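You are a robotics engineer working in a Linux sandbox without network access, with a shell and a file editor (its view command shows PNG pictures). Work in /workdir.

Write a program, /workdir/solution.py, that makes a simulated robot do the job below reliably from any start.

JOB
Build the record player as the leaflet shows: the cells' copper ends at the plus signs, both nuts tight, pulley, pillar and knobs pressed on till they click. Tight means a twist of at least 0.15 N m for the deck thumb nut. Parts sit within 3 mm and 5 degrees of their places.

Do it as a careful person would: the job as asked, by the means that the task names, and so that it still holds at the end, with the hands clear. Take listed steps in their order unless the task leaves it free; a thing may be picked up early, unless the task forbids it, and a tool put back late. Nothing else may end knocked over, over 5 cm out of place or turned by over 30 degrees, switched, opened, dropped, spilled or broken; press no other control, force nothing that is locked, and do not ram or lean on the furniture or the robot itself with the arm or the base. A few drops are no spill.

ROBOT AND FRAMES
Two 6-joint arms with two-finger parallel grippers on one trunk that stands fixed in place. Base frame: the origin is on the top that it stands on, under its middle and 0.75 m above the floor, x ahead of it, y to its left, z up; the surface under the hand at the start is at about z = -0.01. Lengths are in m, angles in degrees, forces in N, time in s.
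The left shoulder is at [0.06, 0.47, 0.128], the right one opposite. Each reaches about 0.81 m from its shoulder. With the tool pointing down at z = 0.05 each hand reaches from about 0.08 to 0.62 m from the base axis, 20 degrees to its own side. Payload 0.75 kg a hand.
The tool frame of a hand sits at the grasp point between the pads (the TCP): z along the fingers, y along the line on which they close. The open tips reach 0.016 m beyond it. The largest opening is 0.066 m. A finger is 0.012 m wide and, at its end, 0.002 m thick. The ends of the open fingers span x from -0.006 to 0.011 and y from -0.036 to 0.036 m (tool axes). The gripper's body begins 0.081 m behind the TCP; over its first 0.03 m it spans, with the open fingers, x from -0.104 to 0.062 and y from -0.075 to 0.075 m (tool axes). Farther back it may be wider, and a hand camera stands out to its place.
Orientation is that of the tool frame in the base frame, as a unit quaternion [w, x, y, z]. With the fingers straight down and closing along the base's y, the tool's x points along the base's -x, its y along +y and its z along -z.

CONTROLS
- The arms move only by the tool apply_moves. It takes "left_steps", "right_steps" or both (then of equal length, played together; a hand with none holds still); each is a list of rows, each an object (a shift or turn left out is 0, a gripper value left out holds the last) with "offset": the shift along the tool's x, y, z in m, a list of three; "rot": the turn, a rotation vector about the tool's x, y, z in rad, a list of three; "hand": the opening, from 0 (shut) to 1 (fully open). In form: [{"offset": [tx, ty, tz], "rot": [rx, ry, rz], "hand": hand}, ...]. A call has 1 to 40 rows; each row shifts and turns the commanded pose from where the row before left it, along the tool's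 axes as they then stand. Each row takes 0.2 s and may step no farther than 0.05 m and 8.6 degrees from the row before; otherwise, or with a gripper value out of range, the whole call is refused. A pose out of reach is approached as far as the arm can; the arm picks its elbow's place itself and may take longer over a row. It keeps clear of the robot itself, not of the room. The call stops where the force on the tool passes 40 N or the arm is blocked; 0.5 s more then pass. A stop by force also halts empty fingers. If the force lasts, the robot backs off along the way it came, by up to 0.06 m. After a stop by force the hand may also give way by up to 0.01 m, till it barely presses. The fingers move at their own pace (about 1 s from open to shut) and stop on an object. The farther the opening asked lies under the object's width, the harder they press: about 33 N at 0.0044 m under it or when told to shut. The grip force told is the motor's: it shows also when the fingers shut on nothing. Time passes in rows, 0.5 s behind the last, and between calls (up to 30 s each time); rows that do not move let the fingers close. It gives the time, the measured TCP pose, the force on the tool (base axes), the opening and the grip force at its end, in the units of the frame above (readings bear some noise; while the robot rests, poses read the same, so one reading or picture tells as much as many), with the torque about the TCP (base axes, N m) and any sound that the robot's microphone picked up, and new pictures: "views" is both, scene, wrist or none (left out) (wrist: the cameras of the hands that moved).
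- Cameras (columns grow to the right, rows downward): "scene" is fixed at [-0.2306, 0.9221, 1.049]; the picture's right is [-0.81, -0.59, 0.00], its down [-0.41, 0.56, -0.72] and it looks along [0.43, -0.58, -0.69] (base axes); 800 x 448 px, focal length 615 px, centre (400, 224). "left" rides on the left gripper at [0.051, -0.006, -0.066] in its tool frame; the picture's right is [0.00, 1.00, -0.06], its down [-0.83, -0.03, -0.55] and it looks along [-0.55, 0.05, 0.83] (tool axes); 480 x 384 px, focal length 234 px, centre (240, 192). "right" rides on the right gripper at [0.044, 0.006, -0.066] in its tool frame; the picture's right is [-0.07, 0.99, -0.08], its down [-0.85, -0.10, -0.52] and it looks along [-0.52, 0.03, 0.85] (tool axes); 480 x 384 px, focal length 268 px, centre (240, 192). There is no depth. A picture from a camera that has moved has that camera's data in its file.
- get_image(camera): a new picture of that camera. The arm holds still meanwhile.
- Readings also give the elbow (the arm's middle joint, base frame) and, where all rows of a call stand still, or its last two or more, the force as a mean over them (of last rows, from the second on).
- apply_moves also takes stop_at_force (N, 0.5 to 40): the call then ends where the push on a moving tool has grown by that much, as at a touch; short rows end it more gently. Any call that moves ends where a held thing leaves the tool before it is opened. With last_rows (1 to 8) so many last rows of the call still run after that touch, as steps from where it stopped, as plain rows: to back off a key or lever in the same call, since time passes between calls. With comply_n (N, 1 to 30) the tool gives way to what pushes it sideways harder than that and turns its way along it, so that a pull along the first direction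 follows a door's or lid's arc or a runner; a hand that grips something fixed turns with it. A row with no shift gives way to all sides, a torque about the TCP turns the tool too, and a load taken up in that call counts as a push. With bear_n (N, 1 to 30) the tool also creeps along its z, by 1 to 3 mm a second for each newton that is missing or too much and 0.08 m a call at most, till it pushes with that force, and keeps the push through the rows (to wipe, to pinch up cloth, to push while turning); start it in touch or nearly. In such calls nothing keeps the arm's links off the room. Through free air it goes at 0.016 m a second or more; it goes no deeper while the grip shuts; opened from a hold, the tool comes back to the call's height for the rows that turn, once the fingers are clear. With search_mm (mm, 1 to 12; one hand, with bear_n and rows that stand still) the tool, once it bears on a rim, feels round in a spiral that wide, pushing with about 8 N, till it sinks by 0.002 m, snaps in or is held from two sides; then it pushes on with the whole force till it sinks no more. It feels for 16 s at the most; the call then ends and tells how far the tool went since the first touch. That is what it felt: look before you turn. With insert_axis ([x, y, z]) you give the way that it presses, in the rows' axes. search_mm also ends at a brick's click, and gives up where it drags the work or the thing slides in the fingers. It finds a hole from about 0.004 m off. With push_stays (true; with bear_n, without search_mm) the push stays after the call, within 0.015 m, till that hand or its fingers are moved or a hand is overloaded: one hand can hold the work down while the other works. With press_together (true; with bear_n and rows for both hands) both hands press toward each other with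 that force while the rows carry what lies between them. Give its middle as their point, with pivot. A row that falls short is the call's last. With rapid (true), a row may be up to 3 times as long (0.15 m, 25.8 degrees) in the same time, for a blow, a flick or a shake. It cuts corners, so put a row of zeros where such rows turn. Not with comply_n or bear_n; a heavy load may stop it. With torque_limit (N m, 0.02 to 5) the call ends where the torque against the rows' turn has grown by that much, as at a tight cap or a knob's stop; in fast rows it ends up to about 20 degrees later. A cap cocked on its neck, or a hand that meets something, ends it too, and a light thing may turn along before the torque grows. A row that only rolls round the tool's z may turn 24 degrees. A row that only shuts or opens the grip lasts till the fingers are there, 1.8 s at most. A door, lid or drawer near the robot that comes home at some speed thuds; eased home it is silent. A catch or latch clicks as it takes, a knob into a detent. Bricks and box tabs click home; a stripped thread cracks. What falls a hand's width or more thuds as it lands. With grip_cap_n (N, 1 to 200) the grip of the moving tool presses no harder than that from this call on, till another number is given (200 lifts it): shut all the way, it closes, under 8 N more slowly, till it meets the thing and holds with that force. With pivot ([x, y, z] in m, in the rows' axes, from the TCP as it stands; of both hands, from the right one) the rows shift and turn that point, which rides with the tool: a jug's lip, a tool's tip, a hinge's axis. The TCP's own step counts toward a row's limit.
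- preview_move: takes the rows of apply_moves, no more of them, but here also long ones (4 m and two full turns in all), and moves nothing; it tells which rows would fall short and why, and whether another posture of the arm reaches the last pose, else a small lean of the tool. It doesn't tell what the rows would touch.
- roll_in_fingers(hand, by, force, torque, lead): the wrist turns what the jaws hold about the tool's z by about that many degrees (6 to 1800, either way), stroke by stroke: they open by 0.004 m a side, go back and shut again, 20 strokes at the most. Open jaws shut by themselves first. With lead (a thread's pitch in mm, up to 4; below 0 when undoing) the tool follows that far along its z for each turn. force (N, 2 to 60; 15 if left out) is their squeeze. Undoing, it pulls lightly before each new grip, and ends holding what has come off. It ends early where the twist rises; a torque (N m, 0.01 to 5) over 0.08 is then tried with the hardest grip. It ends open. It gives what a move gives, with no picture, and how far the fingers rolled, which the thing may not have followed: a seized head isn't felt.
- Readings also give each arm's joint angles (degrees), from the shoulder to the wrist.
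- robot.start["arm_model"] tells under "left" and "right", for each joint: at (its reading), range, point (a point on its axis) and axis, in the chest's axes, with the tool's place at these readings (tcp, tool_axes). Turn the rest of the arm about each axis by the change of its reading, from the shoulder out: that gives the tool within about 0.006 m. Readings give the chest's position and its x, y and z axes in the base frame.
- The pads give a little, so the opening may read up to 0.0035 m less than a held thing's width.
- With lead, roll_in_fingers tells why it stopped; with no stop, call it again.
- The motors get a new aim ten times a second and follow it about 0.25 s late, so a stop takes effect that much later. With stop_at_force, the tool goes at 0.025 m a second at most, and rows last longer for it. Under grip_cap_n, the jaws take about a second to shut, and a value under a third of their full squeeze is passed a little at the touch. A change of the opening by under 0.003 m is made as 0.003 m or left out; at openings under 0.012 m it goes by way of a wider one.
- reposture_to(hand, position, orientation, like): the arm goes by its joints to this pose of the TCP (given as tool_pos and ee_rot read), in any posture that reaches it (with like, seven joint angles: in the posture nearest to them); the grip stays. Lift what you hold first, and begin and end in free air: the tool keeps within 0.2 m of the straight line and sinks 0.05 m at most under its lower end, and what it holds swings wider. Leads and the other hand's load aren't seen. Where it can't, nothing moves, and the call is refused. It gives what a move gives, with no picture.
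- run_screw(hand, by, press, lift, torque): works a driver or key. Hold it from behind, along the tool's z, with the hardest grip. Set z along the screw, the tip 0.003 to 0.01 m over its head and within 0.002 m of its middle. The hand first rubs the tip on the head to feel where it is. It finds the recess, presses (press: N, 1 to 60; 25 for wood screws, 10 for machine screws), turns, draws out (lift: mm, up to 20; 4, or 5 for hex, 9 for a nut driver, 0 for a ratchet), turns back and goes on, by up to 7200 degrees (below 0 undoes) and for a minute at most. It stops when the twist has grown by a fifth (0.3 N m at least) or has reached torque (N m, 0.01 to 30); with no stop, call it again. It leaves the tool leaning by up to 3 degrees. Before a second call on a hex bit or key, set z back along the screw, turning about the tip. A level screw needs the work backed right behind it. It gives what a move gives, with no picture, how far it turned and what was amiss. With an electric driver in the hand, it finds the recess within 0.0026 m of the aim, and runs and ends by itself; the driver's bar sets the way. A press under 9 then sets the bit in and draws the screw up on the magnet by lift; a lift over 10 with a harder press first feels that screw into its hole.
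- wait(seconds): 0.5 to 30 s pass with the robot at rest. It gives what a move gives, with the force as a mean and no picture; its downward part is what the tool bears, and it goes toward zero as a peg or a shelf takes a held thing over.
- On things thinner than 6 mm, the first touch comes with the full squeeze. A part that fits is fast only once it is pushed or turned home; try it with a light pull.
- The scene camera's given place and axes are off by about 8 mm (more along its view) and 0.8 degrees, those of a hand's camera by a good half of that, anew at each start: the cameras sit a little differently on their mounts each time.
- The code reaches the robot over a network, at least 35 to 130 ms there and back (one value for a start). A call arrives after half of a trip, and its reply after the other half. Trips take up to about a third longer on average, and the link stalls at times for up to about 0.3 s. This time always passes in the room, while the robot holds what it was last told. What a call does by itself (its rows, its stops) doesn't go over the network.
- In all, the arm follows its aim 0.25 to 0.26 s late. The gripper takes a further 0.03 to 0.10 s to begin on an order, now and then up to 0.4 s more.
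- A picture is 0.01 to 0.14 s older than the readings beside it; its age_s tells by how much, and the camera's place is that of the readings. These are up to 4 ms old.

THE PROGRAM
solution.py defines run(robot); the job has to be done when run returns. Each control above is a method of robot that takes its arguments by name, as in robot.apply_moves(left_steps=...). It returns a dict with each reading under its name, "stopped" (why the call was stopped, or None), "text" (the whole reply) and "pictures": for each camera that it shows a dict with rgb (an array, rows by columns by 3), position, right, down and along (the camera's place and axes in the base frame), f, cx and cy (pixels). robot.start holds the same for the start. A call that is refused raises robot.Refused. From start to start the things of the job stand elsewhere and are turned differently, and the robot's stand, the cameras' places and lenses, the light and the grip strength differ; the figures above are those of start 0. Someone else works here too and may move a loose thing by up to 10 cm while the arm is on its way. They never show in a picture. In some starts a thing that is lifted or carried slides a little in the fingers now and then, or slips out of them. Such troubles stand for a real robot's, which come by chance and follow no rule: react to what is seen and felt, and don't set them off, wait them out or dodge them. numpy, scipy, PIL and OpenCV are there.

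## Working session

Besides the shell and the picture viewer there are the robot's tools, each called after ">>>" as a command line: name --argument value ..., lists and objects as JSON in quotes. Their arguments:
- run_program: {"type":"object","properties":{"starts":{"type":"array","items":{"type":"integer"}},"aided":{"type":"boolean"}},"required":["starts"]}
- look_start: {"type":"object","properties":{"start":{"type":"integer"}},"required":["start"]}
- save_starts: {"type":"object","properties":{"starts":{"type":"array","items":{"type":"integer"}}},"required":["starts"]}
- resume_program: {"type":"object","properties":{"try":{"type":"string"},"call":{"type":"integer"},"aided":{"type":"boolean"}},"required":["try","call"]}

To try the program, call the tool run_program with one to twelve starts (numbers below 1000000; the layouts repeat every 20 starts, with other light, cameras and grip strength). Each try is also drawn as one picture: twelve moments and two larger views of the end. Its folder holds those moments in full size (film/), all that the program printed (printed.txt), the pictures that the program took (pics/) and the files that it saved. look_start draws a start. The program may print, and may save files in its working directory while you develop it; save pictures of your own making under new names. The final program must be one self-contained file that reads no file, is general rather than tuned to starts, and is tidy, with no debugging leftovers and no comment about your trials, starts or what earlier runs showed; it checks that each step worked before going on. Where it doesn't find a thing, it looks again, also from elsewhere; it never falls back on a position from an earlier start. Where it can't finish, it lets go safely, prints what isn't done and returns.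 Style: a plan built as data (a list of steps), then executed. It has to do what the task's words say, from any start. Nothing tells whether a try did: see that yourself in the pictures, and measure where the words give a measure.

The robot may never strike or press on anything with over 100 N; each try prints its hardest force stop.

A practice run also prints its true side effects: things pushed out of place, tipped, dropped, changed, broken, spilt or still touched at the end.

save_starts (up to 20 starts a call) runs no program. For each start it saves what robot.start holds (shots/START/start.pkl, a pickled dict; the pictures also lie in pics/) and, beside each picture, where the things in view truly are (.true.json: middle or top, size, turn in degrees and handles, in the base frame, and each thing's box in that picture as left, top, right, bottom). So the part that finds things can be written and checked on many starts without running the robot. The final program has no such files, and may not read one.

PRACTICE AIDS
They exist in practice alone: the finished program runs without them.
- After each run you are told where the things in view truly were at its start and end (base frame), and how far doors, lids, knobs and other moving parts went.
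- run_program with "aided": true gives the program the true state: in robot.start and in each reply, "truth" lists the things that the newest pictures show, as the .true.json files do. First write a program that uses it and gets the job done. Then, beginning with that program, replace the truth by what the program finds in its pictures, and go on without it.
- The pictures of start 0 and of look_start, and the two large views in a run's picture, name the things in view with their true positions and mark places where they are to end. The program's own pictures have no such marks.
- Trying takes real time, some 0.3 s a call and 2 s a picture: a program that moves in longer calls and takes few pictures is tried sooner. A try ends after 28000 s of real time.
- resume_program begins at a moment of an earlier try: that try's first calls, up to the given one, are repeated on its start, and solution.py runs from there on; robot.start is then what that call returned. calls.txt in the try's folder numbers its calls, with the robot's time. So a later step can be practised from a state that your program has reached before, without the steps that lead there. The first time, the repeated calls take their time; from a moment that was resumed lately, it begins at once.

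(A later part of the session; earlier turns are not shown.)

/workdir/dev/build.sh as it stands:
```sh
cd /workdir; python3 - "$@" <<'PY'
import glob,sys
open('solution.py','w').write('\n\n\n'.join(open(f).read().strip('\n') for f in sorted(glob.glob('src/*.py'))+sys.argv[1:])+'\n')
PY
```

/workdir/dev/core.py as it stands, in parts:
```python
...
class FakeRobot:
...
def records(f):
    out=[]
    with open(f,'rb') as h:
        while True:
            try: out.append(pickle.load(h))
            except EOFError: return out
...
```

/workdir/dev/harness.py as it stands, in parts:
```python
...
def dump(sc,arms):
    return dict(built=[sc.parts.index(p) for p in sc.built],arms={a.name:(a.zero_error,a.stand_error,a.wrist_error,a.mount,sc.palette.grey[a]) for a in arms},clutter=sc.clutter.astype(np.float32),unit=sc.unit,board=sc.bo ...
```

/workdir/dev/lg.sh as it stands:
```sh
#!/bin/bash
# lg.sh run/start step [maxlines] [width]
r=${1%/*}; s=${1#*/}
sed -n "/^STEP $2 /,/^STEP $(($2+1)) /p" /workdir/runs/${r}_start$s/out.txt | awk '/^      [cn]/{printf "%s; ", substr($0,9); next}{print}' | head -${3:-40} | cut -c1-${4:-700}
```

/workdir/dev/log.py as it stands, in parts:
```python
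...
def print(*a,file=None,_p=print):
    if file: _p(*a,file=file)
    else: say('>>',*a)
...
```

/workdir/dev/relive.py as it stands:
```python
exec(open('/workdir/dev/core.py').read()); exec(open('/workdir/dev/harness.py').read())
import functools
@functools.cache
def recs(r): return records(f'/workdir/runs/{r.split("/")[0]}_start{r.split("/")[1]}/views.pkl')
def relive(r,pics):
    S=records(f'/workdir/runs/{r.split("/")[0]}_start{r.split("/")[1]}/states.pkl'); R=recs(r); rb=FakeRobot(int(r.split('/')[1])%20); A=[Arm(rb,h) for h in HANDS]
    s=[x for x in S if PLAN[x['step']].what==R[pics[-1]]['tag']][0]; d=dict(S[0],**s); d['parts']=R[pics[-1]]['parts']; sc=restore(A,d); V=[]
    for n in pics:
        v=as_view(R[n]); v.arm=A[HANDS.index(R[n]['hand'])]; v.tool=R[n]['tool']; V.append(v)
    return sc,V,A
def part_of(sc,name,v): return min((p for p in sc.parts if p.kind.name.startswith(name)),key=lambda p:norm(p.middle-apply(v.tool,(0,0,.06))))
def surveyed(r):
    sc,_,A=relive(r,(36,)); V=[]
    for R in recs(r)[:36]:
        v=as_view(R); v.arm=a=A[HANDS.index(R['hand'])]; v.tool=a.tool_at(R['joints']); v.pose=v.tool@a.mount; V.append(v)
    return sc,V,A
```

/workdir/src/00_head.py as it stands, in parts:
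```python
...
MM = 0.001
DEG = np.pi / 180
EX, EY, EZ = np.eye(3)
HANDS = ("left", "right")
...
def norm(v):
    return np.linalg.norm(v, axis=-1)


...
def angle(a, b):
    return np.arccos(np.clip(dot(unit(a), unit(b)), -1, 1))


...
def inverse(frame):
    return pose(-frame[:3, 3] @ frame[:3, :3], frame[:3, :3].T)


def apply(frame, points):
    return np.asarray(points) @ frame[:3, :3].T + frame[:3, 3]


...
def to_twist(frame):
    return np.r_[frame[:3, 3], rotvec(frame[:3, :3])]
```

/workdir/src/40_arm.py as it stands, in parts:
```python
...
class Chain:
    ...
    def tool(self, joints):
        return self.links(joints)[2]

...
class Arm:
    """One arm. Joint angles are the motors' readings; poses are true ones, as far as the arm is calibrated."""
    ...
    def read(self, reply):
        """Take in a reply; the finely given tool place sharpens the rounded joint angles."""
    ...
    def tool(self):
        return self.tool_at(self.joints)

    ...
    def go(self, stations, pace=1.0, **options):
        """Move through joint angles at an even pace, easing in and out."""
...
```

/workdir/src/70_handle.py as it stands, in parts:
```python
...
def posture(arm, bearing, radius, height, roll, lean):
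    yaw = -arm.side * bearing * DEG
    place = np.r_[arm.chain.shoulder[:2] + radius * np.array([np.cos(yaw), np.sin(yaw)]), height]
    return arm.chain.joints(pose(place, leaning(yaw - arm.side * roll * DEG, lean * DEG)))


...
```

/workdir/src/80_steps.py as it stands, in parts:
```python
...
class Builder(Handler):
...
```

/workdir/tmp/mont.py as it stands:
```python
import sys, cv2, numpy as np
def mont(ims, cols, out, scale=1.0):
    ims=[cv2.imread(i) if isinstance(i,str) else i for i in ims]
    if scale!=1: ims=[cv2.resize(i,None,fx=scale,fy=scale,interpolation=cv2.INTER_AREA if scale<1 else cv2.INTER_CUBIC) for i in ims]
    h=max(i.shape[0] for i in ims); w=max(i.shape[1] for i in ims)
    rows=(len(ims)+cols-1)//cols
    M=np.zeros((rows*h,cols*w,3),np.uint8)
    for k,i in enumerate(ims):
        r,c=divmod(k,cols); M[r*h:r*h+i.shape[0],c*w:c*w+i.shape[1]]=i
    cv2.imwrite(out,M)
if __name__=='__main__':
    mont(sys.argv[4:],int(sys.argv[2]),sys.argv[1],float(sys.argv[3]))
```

```bash
cd /workdir; bash dev/lg.sh 025/34 14 9 200; cat > tmp/a5.py <<'EOF'
exec(open('/workdir/dev/relive.py').read())
for st in (24,34):
    M=records(f'/workdir/runs/025_start{st}/moves.pkl'); rb=FakeRobot(st%20); A={h:Arm(rb,h) for h in HANDS}
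    idx=[i for i in range(len(M)-75,len(M)) if not len(M[i][3]) and M[i][8]>10]
    for i in idx[:3]:
        print(st,i,*['[%s F%.0f w%.1f]'%(np.round(A[m[0]].chain.tool(m[4])[2,3]/MM,1),m[5][2],m[7]/MM) for m in M[i-5:i+1]])
EOF
python3 tmp/a5.py; python3 dev/show.py 4 280 025/24:158:coun 025/24:159:coun 025/24:163:coun 025/24:164:coun-
```

```text
STEP 14 counterweight on the tone arm call 1040 t 1562.2 real 3253
  measure counterweight  0.74 moved [0.0 -0.2 -0.1] tilt 90 pic 168
    follow [0.2 -0.5 0.1] 0.82 pic 169
>> counterweight on the tone arm: the fingers missed the counterweight; looking again
  measure deck  0.53 moved [-0.2 0.7 0.1] tilt 0 pic 171
  measure counterweight  0.79 moved [-0.1 0.1 0.6] tilt 90 pic 173
    follow [0.2 0.2 -0.1] 0.92 pic 174
  picked right lean 17 off [0.6 -0.0 0.4] w 15.5/17.8 34N
    grip moved [-1.5 -0.0 -0.2] [0.0 0.0 0.0] pic 175
24 1084 [23.6 F1 w27.2] [21.4 F2 w27.2] [19.1 F2 w27.2] [16.0 F3 w27.2] [13.8 F4 w27.2] [13.5 F2 w15.8]
24 1110 [81.7 F-1 w65.5] [53.9 F-1 w26.6] [39.2 F2 w26.6] [31.8 F3 w26.6] [27.5 F2 w26.6] [27.4 F2 w21.1]
24 1111 [53.9 F-1 w26.6] [39.2 F2 w26.6] [31.8 F3 w26.6] [27.5 F2 w26.6] [27.4 F2 w21.1] [27.4 F2 w21.1]
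34 847 [21.1 F2 w27.7] [21.3 F3 w27.3] [20.8 F4 w27.3] [21.1 F-3 w27.5] [21.1 F1 w27.3] [21.1 F0 w16.6]
34 872 [77.2 F-2 w65.5] [48.1 F3 w27.5] [33.3 F3 w27.5] [26.5 F2 w27.5] [22.3 F3 w27.5] [21.7 F2 w22.1]
34 873 [48.1 F3 w27.5] [33.3 F3 w27.5] [26.5 F2 w27.5] [22.3 F3 w27.5] [21.7 F2 w22.1] [21.7 F2 w22.1]
```

View /workdir/tmp/a.png

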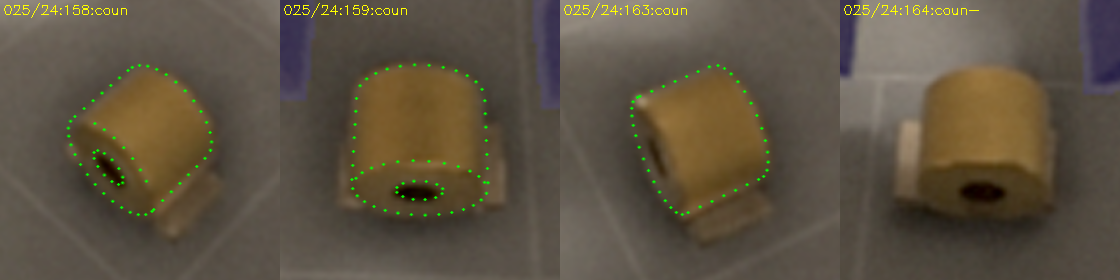

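```bash
cd /workdir; cat > dev/nutlog.py <<'EOF'
import sys,re
r,step=sys.argv[1].split('/'),sys.argv[2]; want=list(map(int,sys.argv[3:]))
L=open(f'/workdir/runs/{r[0]}_start{r[1]}/out.txt').read().split(f'STEP {step} ')[1].split('STEP')[0].splitlines(); cur=[]; k=0
for l in L:
    m=re.match(r' +n roll (\S+) twist (\S+) \[(.*?)\] w(\S+) \S+ \[(.*)\]',l)
    if m: cur.append((float(m[1]),float(m[2]),[float(x) for x in m[3].split()],float(m[4]),[float(x) for x in m[5].split()]))
    elif l.startswith('    follow'): print(l.strip()[:28],'; quick roll %.0f tw %.2f'%cur[0][:2] if cur else ''); cur=[]
    elif l.startswith('  tighten'):
        print('  #%d'%k,l.strip())
        if k in want:
            p0=cur[0][4]; print('     ',' | '.join('%.0f %s F%.0f,%.0f w%.1f d%.1f,%.1f'%(c[0],('%.2f'%c[1])[1:],c[2][0],c[2][1],c[3],c[4][0]-p0[0],c[4][1]-p0[1]) for c in cur[::max(1,len(cur)//18)]))
        k+=1; cur=[]
    elif l.startswith(('  truth','>>')): print(l[:110])
EOF
python3 dev/nutlog.py 025/21 6 1 3 4; python3 dev/nutlog.py 025/32 6 0 1
```

```text
follow [-0.1 -0.2 0.0] 0.77  
follow [-0.3 0.5 0.1] 0.70 p 
  truth nut [121.4 -81.5 56.7] tilt 0 yaw -146.0 case [0.356, -0.004] -102.0
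  truth nut [-122.5 81.3 64.0] tilt 0 yaw 11.0 case [0.356, -0.004] -102.0
follow [-0.2 0.3 0.1] 0.59 p 
follow [0.1 -0.2 0.0] 0.58 p 
  #0 tighten 0.04 idle 0.12 after 267 deg x 0.5 w 22.1
follow [-0.1 0.1 -0.0] 0.60  
  #1 tighten 0.04 idle 0.12 after 291 deg x 1.1 w 22.2
      -127 0.09 F-6,5 w22.6 d0.0,0.0 | -124 .15 F-8,7 w22.6 d0.0,0.0 | -119 .14 F-2,2 w22.6 d0.0,0.0 | -107 .13 F-8,7 w22.6 d0.0,-0.2 | -94 .08 F-1,2 w22.4 d0.0,-0.3 | -82 .08 F-3,4 w22.4 d0.0,-0.2 | -70 .10 F6,-6 w22.4 d0.1,-0.2 | -58 .15 F-3,2 w22.4 d0.3,-0.4 | -46 .10 F-5,4 w22.4 d0.1,-0.7 | -34 .12 F0,1 w22.2 d-0.1,-0.6 | -22 .07 F0,-0 w22.2 d-0.3,-0.8 | -10 .16 F-5,6 w22.2 d-0.2,-0.7 | 2 .08 F5,-6 w22.2 d-0.3,-0.9 | 14 .11 F3,-2 w22.2 d-0.3,-1.0 | 26 .13 F4,-4 w22.2 d-0.7,-1.0 | 38 .10 F3,-3 w22.2 d-0.5,-0.9 | 50 .12 F1,-1 w22.2 d-0.7,-0.9 | 62 .10 F2,-1 w22.2 d-1.0,-1.0 | 74 .07 F0,-2 w22.2 d-1.0,-1.1 | 85 .09 F2,-3 w22.2 d-1.1,-0.8 | 97 .11 F1,-2 w22.2 d-1.2,-0.8 | 110 .15 F2,-2 w22.2 d-1.0,-0.5 | 122 .14 F1,-2 w22.2 d-1.1,-0.3 | 134 .14 F2,-3 w22.2 d-1.0,-0.1 | 145 .11 F3,-1 w22.2 d-0.9,-0.3 | 157 .12 F3,-3 w22.2 d-0.7,-0.2
follow [-0.1 0.5 0.0] 0.60 p 
follow [0.0 -0.2 -0.0] 0.55  ; quick roll 159 tw 0.12
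  #2 tighten 0.02 idle 0.12 after 195 deg x 1.2 w 22.6
follow [-0.3 0.2 -0.0] 0.55  
  #3 tighten 0.07 idle 0.12 after 315 deg x 1.1 w 22.2
      -155 0.12 F-7,7 w22.2 d0.0,0.0 | -148 .16 F-6,6 w22.2 d-0.2,0.2 | -134 .14 F-0,2 w22.2 d-0.3,0.2 | -116 .12 F-2,0 w22.2 d-0.4,0.1 | -98 .14 F-7,8 w22.2 d-0.2,0.0 | -80 .18 F-6,6 w22.2 d-0.2,0.0 | -62 .14 F-3,1 w22.1 d-0.4,0.0 | -44 .14 F-5,5 w22.1 d-0.3,-0.1 | -26 .13 F-2,2 w22.2 d-0.3,-0.3 | -8 .13 F-7,6 w22.2 d-0.5,-0.4 | 10 .11 F-2,1 w22.2 d-0.8,-0.5 | 28 .13 F-7,7 w22.2 d-0.9,-0.8 | 46 .09 F4,-4 w22.2 d-1.2,-0.6 | 64 .10 F-3,3 w22.2 d-1.1,-0.4 | 82 .16 F4,-5 w22.2 d-1.3,-0.2 | 100 .15 F2,-2 w22.2 d-1.5,-0.3 | 118 .13 F-4,4 w22.1 d-1.2,0.0 | 136 .12 F-2,2 w22.1 d-1.5,-0.1 | 154 .13 F-2,2 w22.2 d-1.3,-0.1
follow [-0.4 0.4 -0.0] 0.53  
  #4 tighten 0.03 idle 0.12 after 178 deg x -3.5 w 22.4
      -159 .13 F4,-3 w22.7 d0.0,0.0 | -156 .12 F3,-2 w22.7 d-0.1,0.2 | -154 .12 F0,1 w22.7 d-0.1,0.1 | -151 .12 F5,-3 w22.7 d-0.2,0.2 | -145 .14 F-1,3 w22.7 d0.0,0.7 | -139 .15 F2,-1 w22.6 d-0.2,0.9 | -133 .14 F1,1 w22.6 d-0.2,0.9 | -127 .14 F-1,2 w22.6 d-0.3,0.8 | -121 .09 F4,-2 w22.6 d-0.9,1.3 | -115 .13 F9,-8 w22.6 d-0.7,1.2 | -109 .15 F-1,2 w22.6 d-0.8,1.2 | -103 .10 F5,-2 w22.6 d-0.8,1.1 | -97 .10 F1,0 w22.6 d-1.2,1.5 | -91 .10 F2,-1 w22.6 d-1.3,1.5 | -85 .13 F1,1 w22.4 d-1.2,1.4 | -79 .10 F7,-5 w22.4 d-1.3,1.4 | -73 .12 F6,-5 w22.4 d-1.3,1.4 | -67 .10 F-1,0 w22.4 d-1.1,1.0 | -61 .13 F3,-3 w22.4 d-1.1,1.0 | -55 .10 F3,0 w22.4 d-1.1,1.1 | -49 .13 F-3,5 w22.6 d-1.1,0.9 | -43 .14 F-11,12 w22.6 d-1.9,1.7 | -37 .08 F-1,1 w22.6 d-1.5,0.9 | -31 .11 F4,-3 w22.6 d-1.5,0.8 | -25 .10 F3,-2 w22.6 d-1.5,0.8 | -19 .13 F-4,5 w22.6 d-1.6,0.8 | -13 .14 F-1,3 w22.6 d-1.7,0.9 | -7 .11 F4,-1 w22.6 d-1.5,0.7 | -1 .07 F3,-1 w22.6 d-1.8,1.1 | 5 .11 F-1,2 w22.6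 d-2.0,1.2 | 11 .10 F-1,2 w22.6 d-2.1,1.4 | 17 .11 F-9,10 w22.4 d-2.8,1.7
>> second nut tight: the nut is not where it was; looking again
  truth nut [122.1 -81.9 56.7] tilt 0 yaw -144.0 case [0.353, -0.001] -100.0
  truth nut [-121.3 83.1 58.8] tilt 0 yaw 67.0 case [0.353, -0.001] -100.0
follow [-0.4 0.1 0.1] 0.64 p 
follow [0.1 -0.7 -0.0] 0.49  
  #5 tighten 0.03 idle 0.12 after 322 deg x -0.5 w 22.2
follow [0.1 -0.4 -0.0] 0.56  
  #6 tighten 0.05 idle 0.12 after 322 deg x -0.5 w 22.2
follow [0.1 -0.5 -0.0] 0.51  
  #7 tighten 0.26 idle 0.12 after 17 deg x 1.0 w 22.6
>> Done: second nut tight
follow [0.2 -0.1 0.4] 0.62 p 
follow [-0.2 -0.1 0.2] 0.76  
  truth nut [122.1 -83.0 57.4] tilt 0 yaw 98.0 case [0.416, 0.002] -92.0
  truth nut [-121.0 83.0 62.8] tilt 0 yaw 8.0 case [0.416, 0.002] -92.0
follow [0.1 0.3 0.1] 0.64 pi 
follow [0.3 -0.4 -0.0] 0.65  
  #0 tighten 0.08 idle 0.12 after 302 deg x 0.2 w 21.8
      -142 0.09 F-6,5 w22.1 d0.0,0.0 | -136 .14 F-9,8 w22.1 d0.0,0.0 | -121 .09 F4,-4 w22.1 d0.1,-0.1 | -103 .12 F2,0 w22.1 d-0.2,-0.1 | -85 .11 F-8,6 w22.1 d-0.2,-0.2 | -67 .10 F3,-4 w22.1 d-0.4,0.0 | -49 .12 F-1,-0 w21.8 d-0.5,-0.1 | -31 .12 F-2,0 w21.8 d-0.4,-0.2 | -13 .14 F-2,2 w21.8 d-0.3,0.0 | 5 .14 F6,-4 w21.8 d-0.5,0.1 | 23 .14 F2,-1 w22.1 d-0.5,0.0 | 41 .17 F2,-1 w22.1 d-0.5,0.1 | 59 .12 F1,-1 w22.1 d-0.4,0.1 | 77 .10 F0,-1 w22.1 d-0.3,0.2 | 95 .18 F7,-4 w22.1 d-0.4,0.3 | 113 .19 F-0,-1 w21.8 d-0.3,0.3 | 131 .16 F-6,5 w21.8 d0.0,0.3 | 149 .12 F-7,5 w21.8 d-0.1,0.3 | 160 .14 F-10,8 w21.8 d0.1,0.6
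follow [-0.1 -0.2 -0.0] 0.64 
  #1 tighten 0.07 idle 0.12 after 322 deg x -2.6 w 21.8
      -158 .16 F10,-7 w22.4 d0.0,0.0 | -151 .14 F10,-7 w22.4 d-0.2,-0.2 | -133 .14 F1,-1 w22.4 d-0.8,-0.5 | -115 .16 F4,-2 w22.4 d-1.5,-0.6 | -97 .14 F-4,3 w22.4 d-1.3,-1.1 | -79 .12 F-6,5 w22.1 d-1.8,-0.8 | -60 .12 F-3,2 w22.1 d-1.5,-0.9 | -43 .11 F5,-2 w22.1 d-0.4,-1.4 | -25 .15 F4,-3 w22.1 d-0.4,-0.6 | -7 .14 F1,-2 w22.1 d-0.2,0.0 | 12 .10 F3,-1 w22.1 d0.2,0.5 | 29 .14 F3,-1 w22.1 d0.7,0.9 | 47 .13 F12,-9 w22.1 d1.1,1.3 | 65 .11 F8,-6 w22.1 d1.0,1.4 | 83 .15 F3,-0 w22.1 d1.4,1.5 | 101 .13 F7,-5 w21.8 d1.2,1.6 | 119 .14 F11,-8 w21.8 d1.1,1.5 | 137 .13 F2,-1 w21.8 d1.2,1.1 | 156 .18 F4,-1 w21.8 d1.3,0.1
follow [0.5 -0.7 0.0] 0.58 p 
>> second nut tight: the nut is not where it was; looking again
  truth nut [121.7 -83.0 57.4] tilt 0 yaw 99.0 case [0.414, 0.003] -91.0
  truth nut [-121.7 83.0 60.6] tilt 0 yaw 161.0 case [0.414, 0.003] -91.0
follow [-0.0 -0.8 -0.2] 0.75 ; quick roll 160 tw 0.13
follow [0.4 -0.2 -0.0] 0.62  
  #2 tighten 0.05 idle 0.12 after 255 deg x -0.0 w 21.8
follow [-0.0 0.2 -0.0] 0.56  
follow [-0.2 -0.1 -0.0] 0.58 ; quick roll 159 tw 0.15
follow [0.0 -0.2 -0.0] 0.52  ; quick roll 159 tw 0.11
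  #3 tighten 0.29 idle 0.12 after 167 deg x -1.4 w 21.8
>> Done: second nut tight
```

```bash
cd /workdir; cat > tmp/a1.py <<'EOF'
exec(open('/workdir/dev/core.py').read())
M=records(f'/workdir/runs/025_start29/moves.pkl'); rb=FakeRobot(9); A={h:Arm(rb,h) for h in HANDS}
for i,(n,q0,a0,aims,q,F,T,o,s,k) in enumerate(M):
    if not len(aims) or n!='right': continue
    a=A[n]; nxt=[m for m in M[i+1:] if m[0]==n]; t=a.chain.tool(q)
    if nxt and abs(nxt[0][2]-aims[-1]).max()>1e-6 and norm((t[:3,3]-a.chain.shoulder)[:2])<.3:
        P=apply(t,np.array([(-104,75,-95),(-104,-75,-95),(62,75,-95),(62,-75,-95),(0,0,-95),(0,0,0)])*MM)-a.chain.shoulder
        print(i,len(aims),'q',np.round(q/DEG),'goal',np.round(aims[-1]/DEG),np.round(norm(P[:,:2])/MM),'z%.0f'%(t[2,3]/MM),np.round(F))
EOF
python3 tmp/a1.py; grep -n "out of reach\|stopped" runs/025_start29/calls.txt | tail -5 | cut -c1-250; sed -n 1,3p runs/025_start29/calls.txt | cut -c1-200; grep "TEXT" runs/025_start29/out.txt | tail -5 | cut -c1-200
```

```text
42 26 q [ 87. -15. 140.   4.  77. -81.] goal [ 94. -25. 149.   1.  66.   3.] [184. 290. 113. 251. 186. 151.] z77 [ 2.  6. -1.]
790 22 q [ 26. -16. 141.   2.  75.  50.] goal [ 47.  -5. 134.  -9.  83. 170.] [300. 227. 224.  92. 183. 150.] z72 [-1. -4. -3.]
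797 3 q [ 33. -19. 152.  -1.  59.  -7.] goal [ 32. -18. 154.  -1.  56.  -8.] [261. 274. 107. 135. 156. 136.] z32 [0. 3. 3.]
804 17 q [ 50. -26. 143. -10.  79. -47.] goal [ 53. -24. 146. -12.  72. -42.] [197. 281.  70. 214. 163. 142.] z99 [4. 3. 2.]
807 17 q [ -4. -16. 140.  17.  85.  30.] goal [ -4. -12. 143.  18.  78.  27.] [295. 222. 217.  92. 180. 147.] z97 [1. 1. 3.]
815 34 q [ 30. -38. 148.  -0.  73.  29.] goal [ 30. -35. 152.   0.  67.  29.] [267. 226. 154.  60. 139. 134.] z101 [ 2. -1.  4.]
822 3 q [ 32. -19. 152.  -1.  58.  -7.] goal [ 32. -18. 153.  -1.  56.  -8.] [261. 274. 107. 135. 155. 136.] z29 [2. 1. 3.]
830 17 q [  32.   -8.  138.   -1.   81. -131.] goal [ 74. -16. 146. -22.  76. -35.] [ 91. 222. 207. 278. 195. 146.] z69 [ 5.  2. -1.]
833 16 q [ 72. -13. 142. -19.  77. -38.] goal [ 74. -16. 146. -22.  76. -35.] [207. 296.  95. 235. 185. 157.] z74 [ 3.  4. -0.]
842 20 q [ 36. -35. 146.  -3.  76. -44.] goal [ 36. -27. 154.  -3.  60. -43.] [204. 270.  48. 184. 144. 133.] z101 [ 1. -0.  4.]
847 24 q [  9. -26. 143.  13.  82.  34.] goal [ 10. -17. 150.  15.  67.  30.] [277. 207. 197.  65. 157. 132.] z101 [1. 1. 4.]
864 3 q [ 32. -17. 153.  -1.  56.  -6.] goal [ 32. -15. 154.  -1.  53.  -8.] [262. 273. 109. 134. 156. 136.] z21 [-1. -2.  6.]
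869 41 q [ 41. -33. 145.  -7.  77. -47.] goal [ 41. -24. 153.  -7.  61. -45.] [196. 272.  53. 197. 149. 135.] z100 [ 1. -0.  2.]
878 34 q [ 32. -37. 147.  -0.  74. -49.] goal [ 32. -29. 155.  -0.  58. -49.] [198. 266.  43. 183. 140. 132.] z100 [ 1. -0.  3.]
883 29 q [  7. -28. 145.  15.  81.  41.] goal [  7. -19. 152.  17.  66.  36.] [269. 188. 203.  58. 152. 132.] z101 [ 1. -0.  4.]
1 0.8 s reposture_to
2 1.6 s reposture_to
3 5.9 s apply_moves
   TEXT stopped in row 17 (left hand): the torque grew by the amount asked
   TEXT heard: snap
   TEXT heard: snap
   TEXT stops so far: 1, the hardest at 48 N
   TEXT stopped in row 3 (right hand): the force on the tool passed its limit at 48 N (the readings are from after the stop)
```

```bash
cd /workdir; cat > body.py <<'EOF'
def run(robot):
    b=Builder(robot); arm=b.arms[1]; rng=np.random.default_rng(0); out=[]
    for opening in (0.066,0.032):
        arm.go([posture(arm,30,0.26,0.12,0,0)],opening=opening,rest=3)
        here=arm.chain.tool(arm.aim)
        for k in range(700):
            q=np.radians([rng.uniform(0,100),rng.uniform(-45,15),rng.uniform(125,160),rng.normal()*10,rng.uniform(45,110),rng.uniform(-170,170)])
            t=arm.chain.tool(q); r=norm((t[:3,3]-arm.chain.shoulder)[:2])
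            if not (.1<r<.21 and .005<t[2,3]<.2 and angle(t[:3,2],-EZ)<50*DEG): continue
            P=arm.chain.tool(np.vstack([np.linspace(arm.aim,np.r_[arm.aim[:5],q[5]],4),np.linspace(np.r_[arm.aim[:5],q[5]],q,4)[1:]]))
            rows=[dict(offset=s[:3].tolist(),rot=s[3:].tolist()) for s in (to_twist(inverse(a)@c) for a,c in zip(P,P[1:]))]
            rep=robot.preview_move(right_steps=rows); out.append((opening,q,rep['text']))
    pickle.dump(out,open('prev.pkl','wb')); print(len(out),rep.keys())
EOF
bash dev/build.sh dev/harness.py body.py
```

```text
(no output)
```

>>> run_program --starts '[29]' --aided true

```text
start 29: the program ran to its end; ended at 72 s after 495 calls; force stops 0; side effects: none; picture: runs/026_start29/film.png
truly, at the start (base frame, m): record player case middle [0.37, -0.013, 0.04], turned -105.0 degrees; turntable motor middle [0.153, -0.147, 0.035], turned -103.0 degrees; small loudspeaker middle [0.033, -0.327, 0.012], turned -42.0 degrees; baby cell middle [0.194, 0.133, 0.022], turned -78.0 degrees; baby cell middle [0.108, 0.073, 0.011], turned 109.0 degrees; deck plate middle [0.392, 0.294, 0.034], turned 165.0 degrees; idler wheel middle [0.219, -0.216, 0.015], turned -103.0 degrees; turntable platter middle [0.333, -0.243, 0.022], turned -109.0 degrees; tone arm middle [0.244, 0.012, 0.019], turned 167.0 degrees; counterweight middle [0.201, 0.021, 0.019], turned 36.0 degrees; deck thumb nut middle [0.226, -0.382, 0.016], turned 179.0 degrees; deck thumb nut middle [0.357, -0.38, 0.016], turned 0.0 degrees; motor pulley middle [0.229, -0.155, 0.016], turned -103.0 degrees; tone arm pillar middle [0.204, -0.281, 0.032], turned -103.0 degrees; push-on control cap middle [0.169, -0.395, 0.006], turned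 -24.0 degrees; push-on control cap middle [0.368, -0.441, 0.006], turned -114.0 degrees
truly, at the end (base frame, m): record player case middle [0.37, -0.013, 0.04], turned -105.0 degrees; turntable motor middle [0.153, -0.147, 0.035], turned -103.0 degrees; small loudspeaker middle [0.033, -0.327, 0.012], turned -42.0 degrees; baby cell middle [0.194, 0.133, 0.022], turned -78.0 degrees; baby cell middle [0.108, 0.073, 0.011], turned 109.0 degrees; deck plate middle [0.392, 0.294, 0.034], turned 165.0 degrees; idler wheel middle [0.219, -0.216, 0.015], turned -103.0 degrees; turntable platter middle [0.333, -0.243, 0.022], turned -109.0 degrees; tone arm middle [0.244, 0.012, 0.019], turned 167.0 degrees; counterweight middle [0.201, 0.021, 0.019], turned 36.0 degrees; deck thumb nut middle [0.226, -0.382, 0.016], turned 179.0 degrees; deck thumb nut middle [0.357, -0.38, 0.016], turned 0.0 degrees; motor pulley middle [0.229, -0.155, 0.016], turned -103.0 degrees; tone arm pillar middle [0.204, -0.281, 0.032], turned -103.0 degrees; push-on control cap middle [0.169, -0.395, 0.006], turned -24.0 degrees; push-on control cap middle [0.368, -0.441, 0.006], turned -114.0 degrees
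491 dict_keys(['stopped', 'text', 'right hand would fall short', 'truth', 'pictures'])
```

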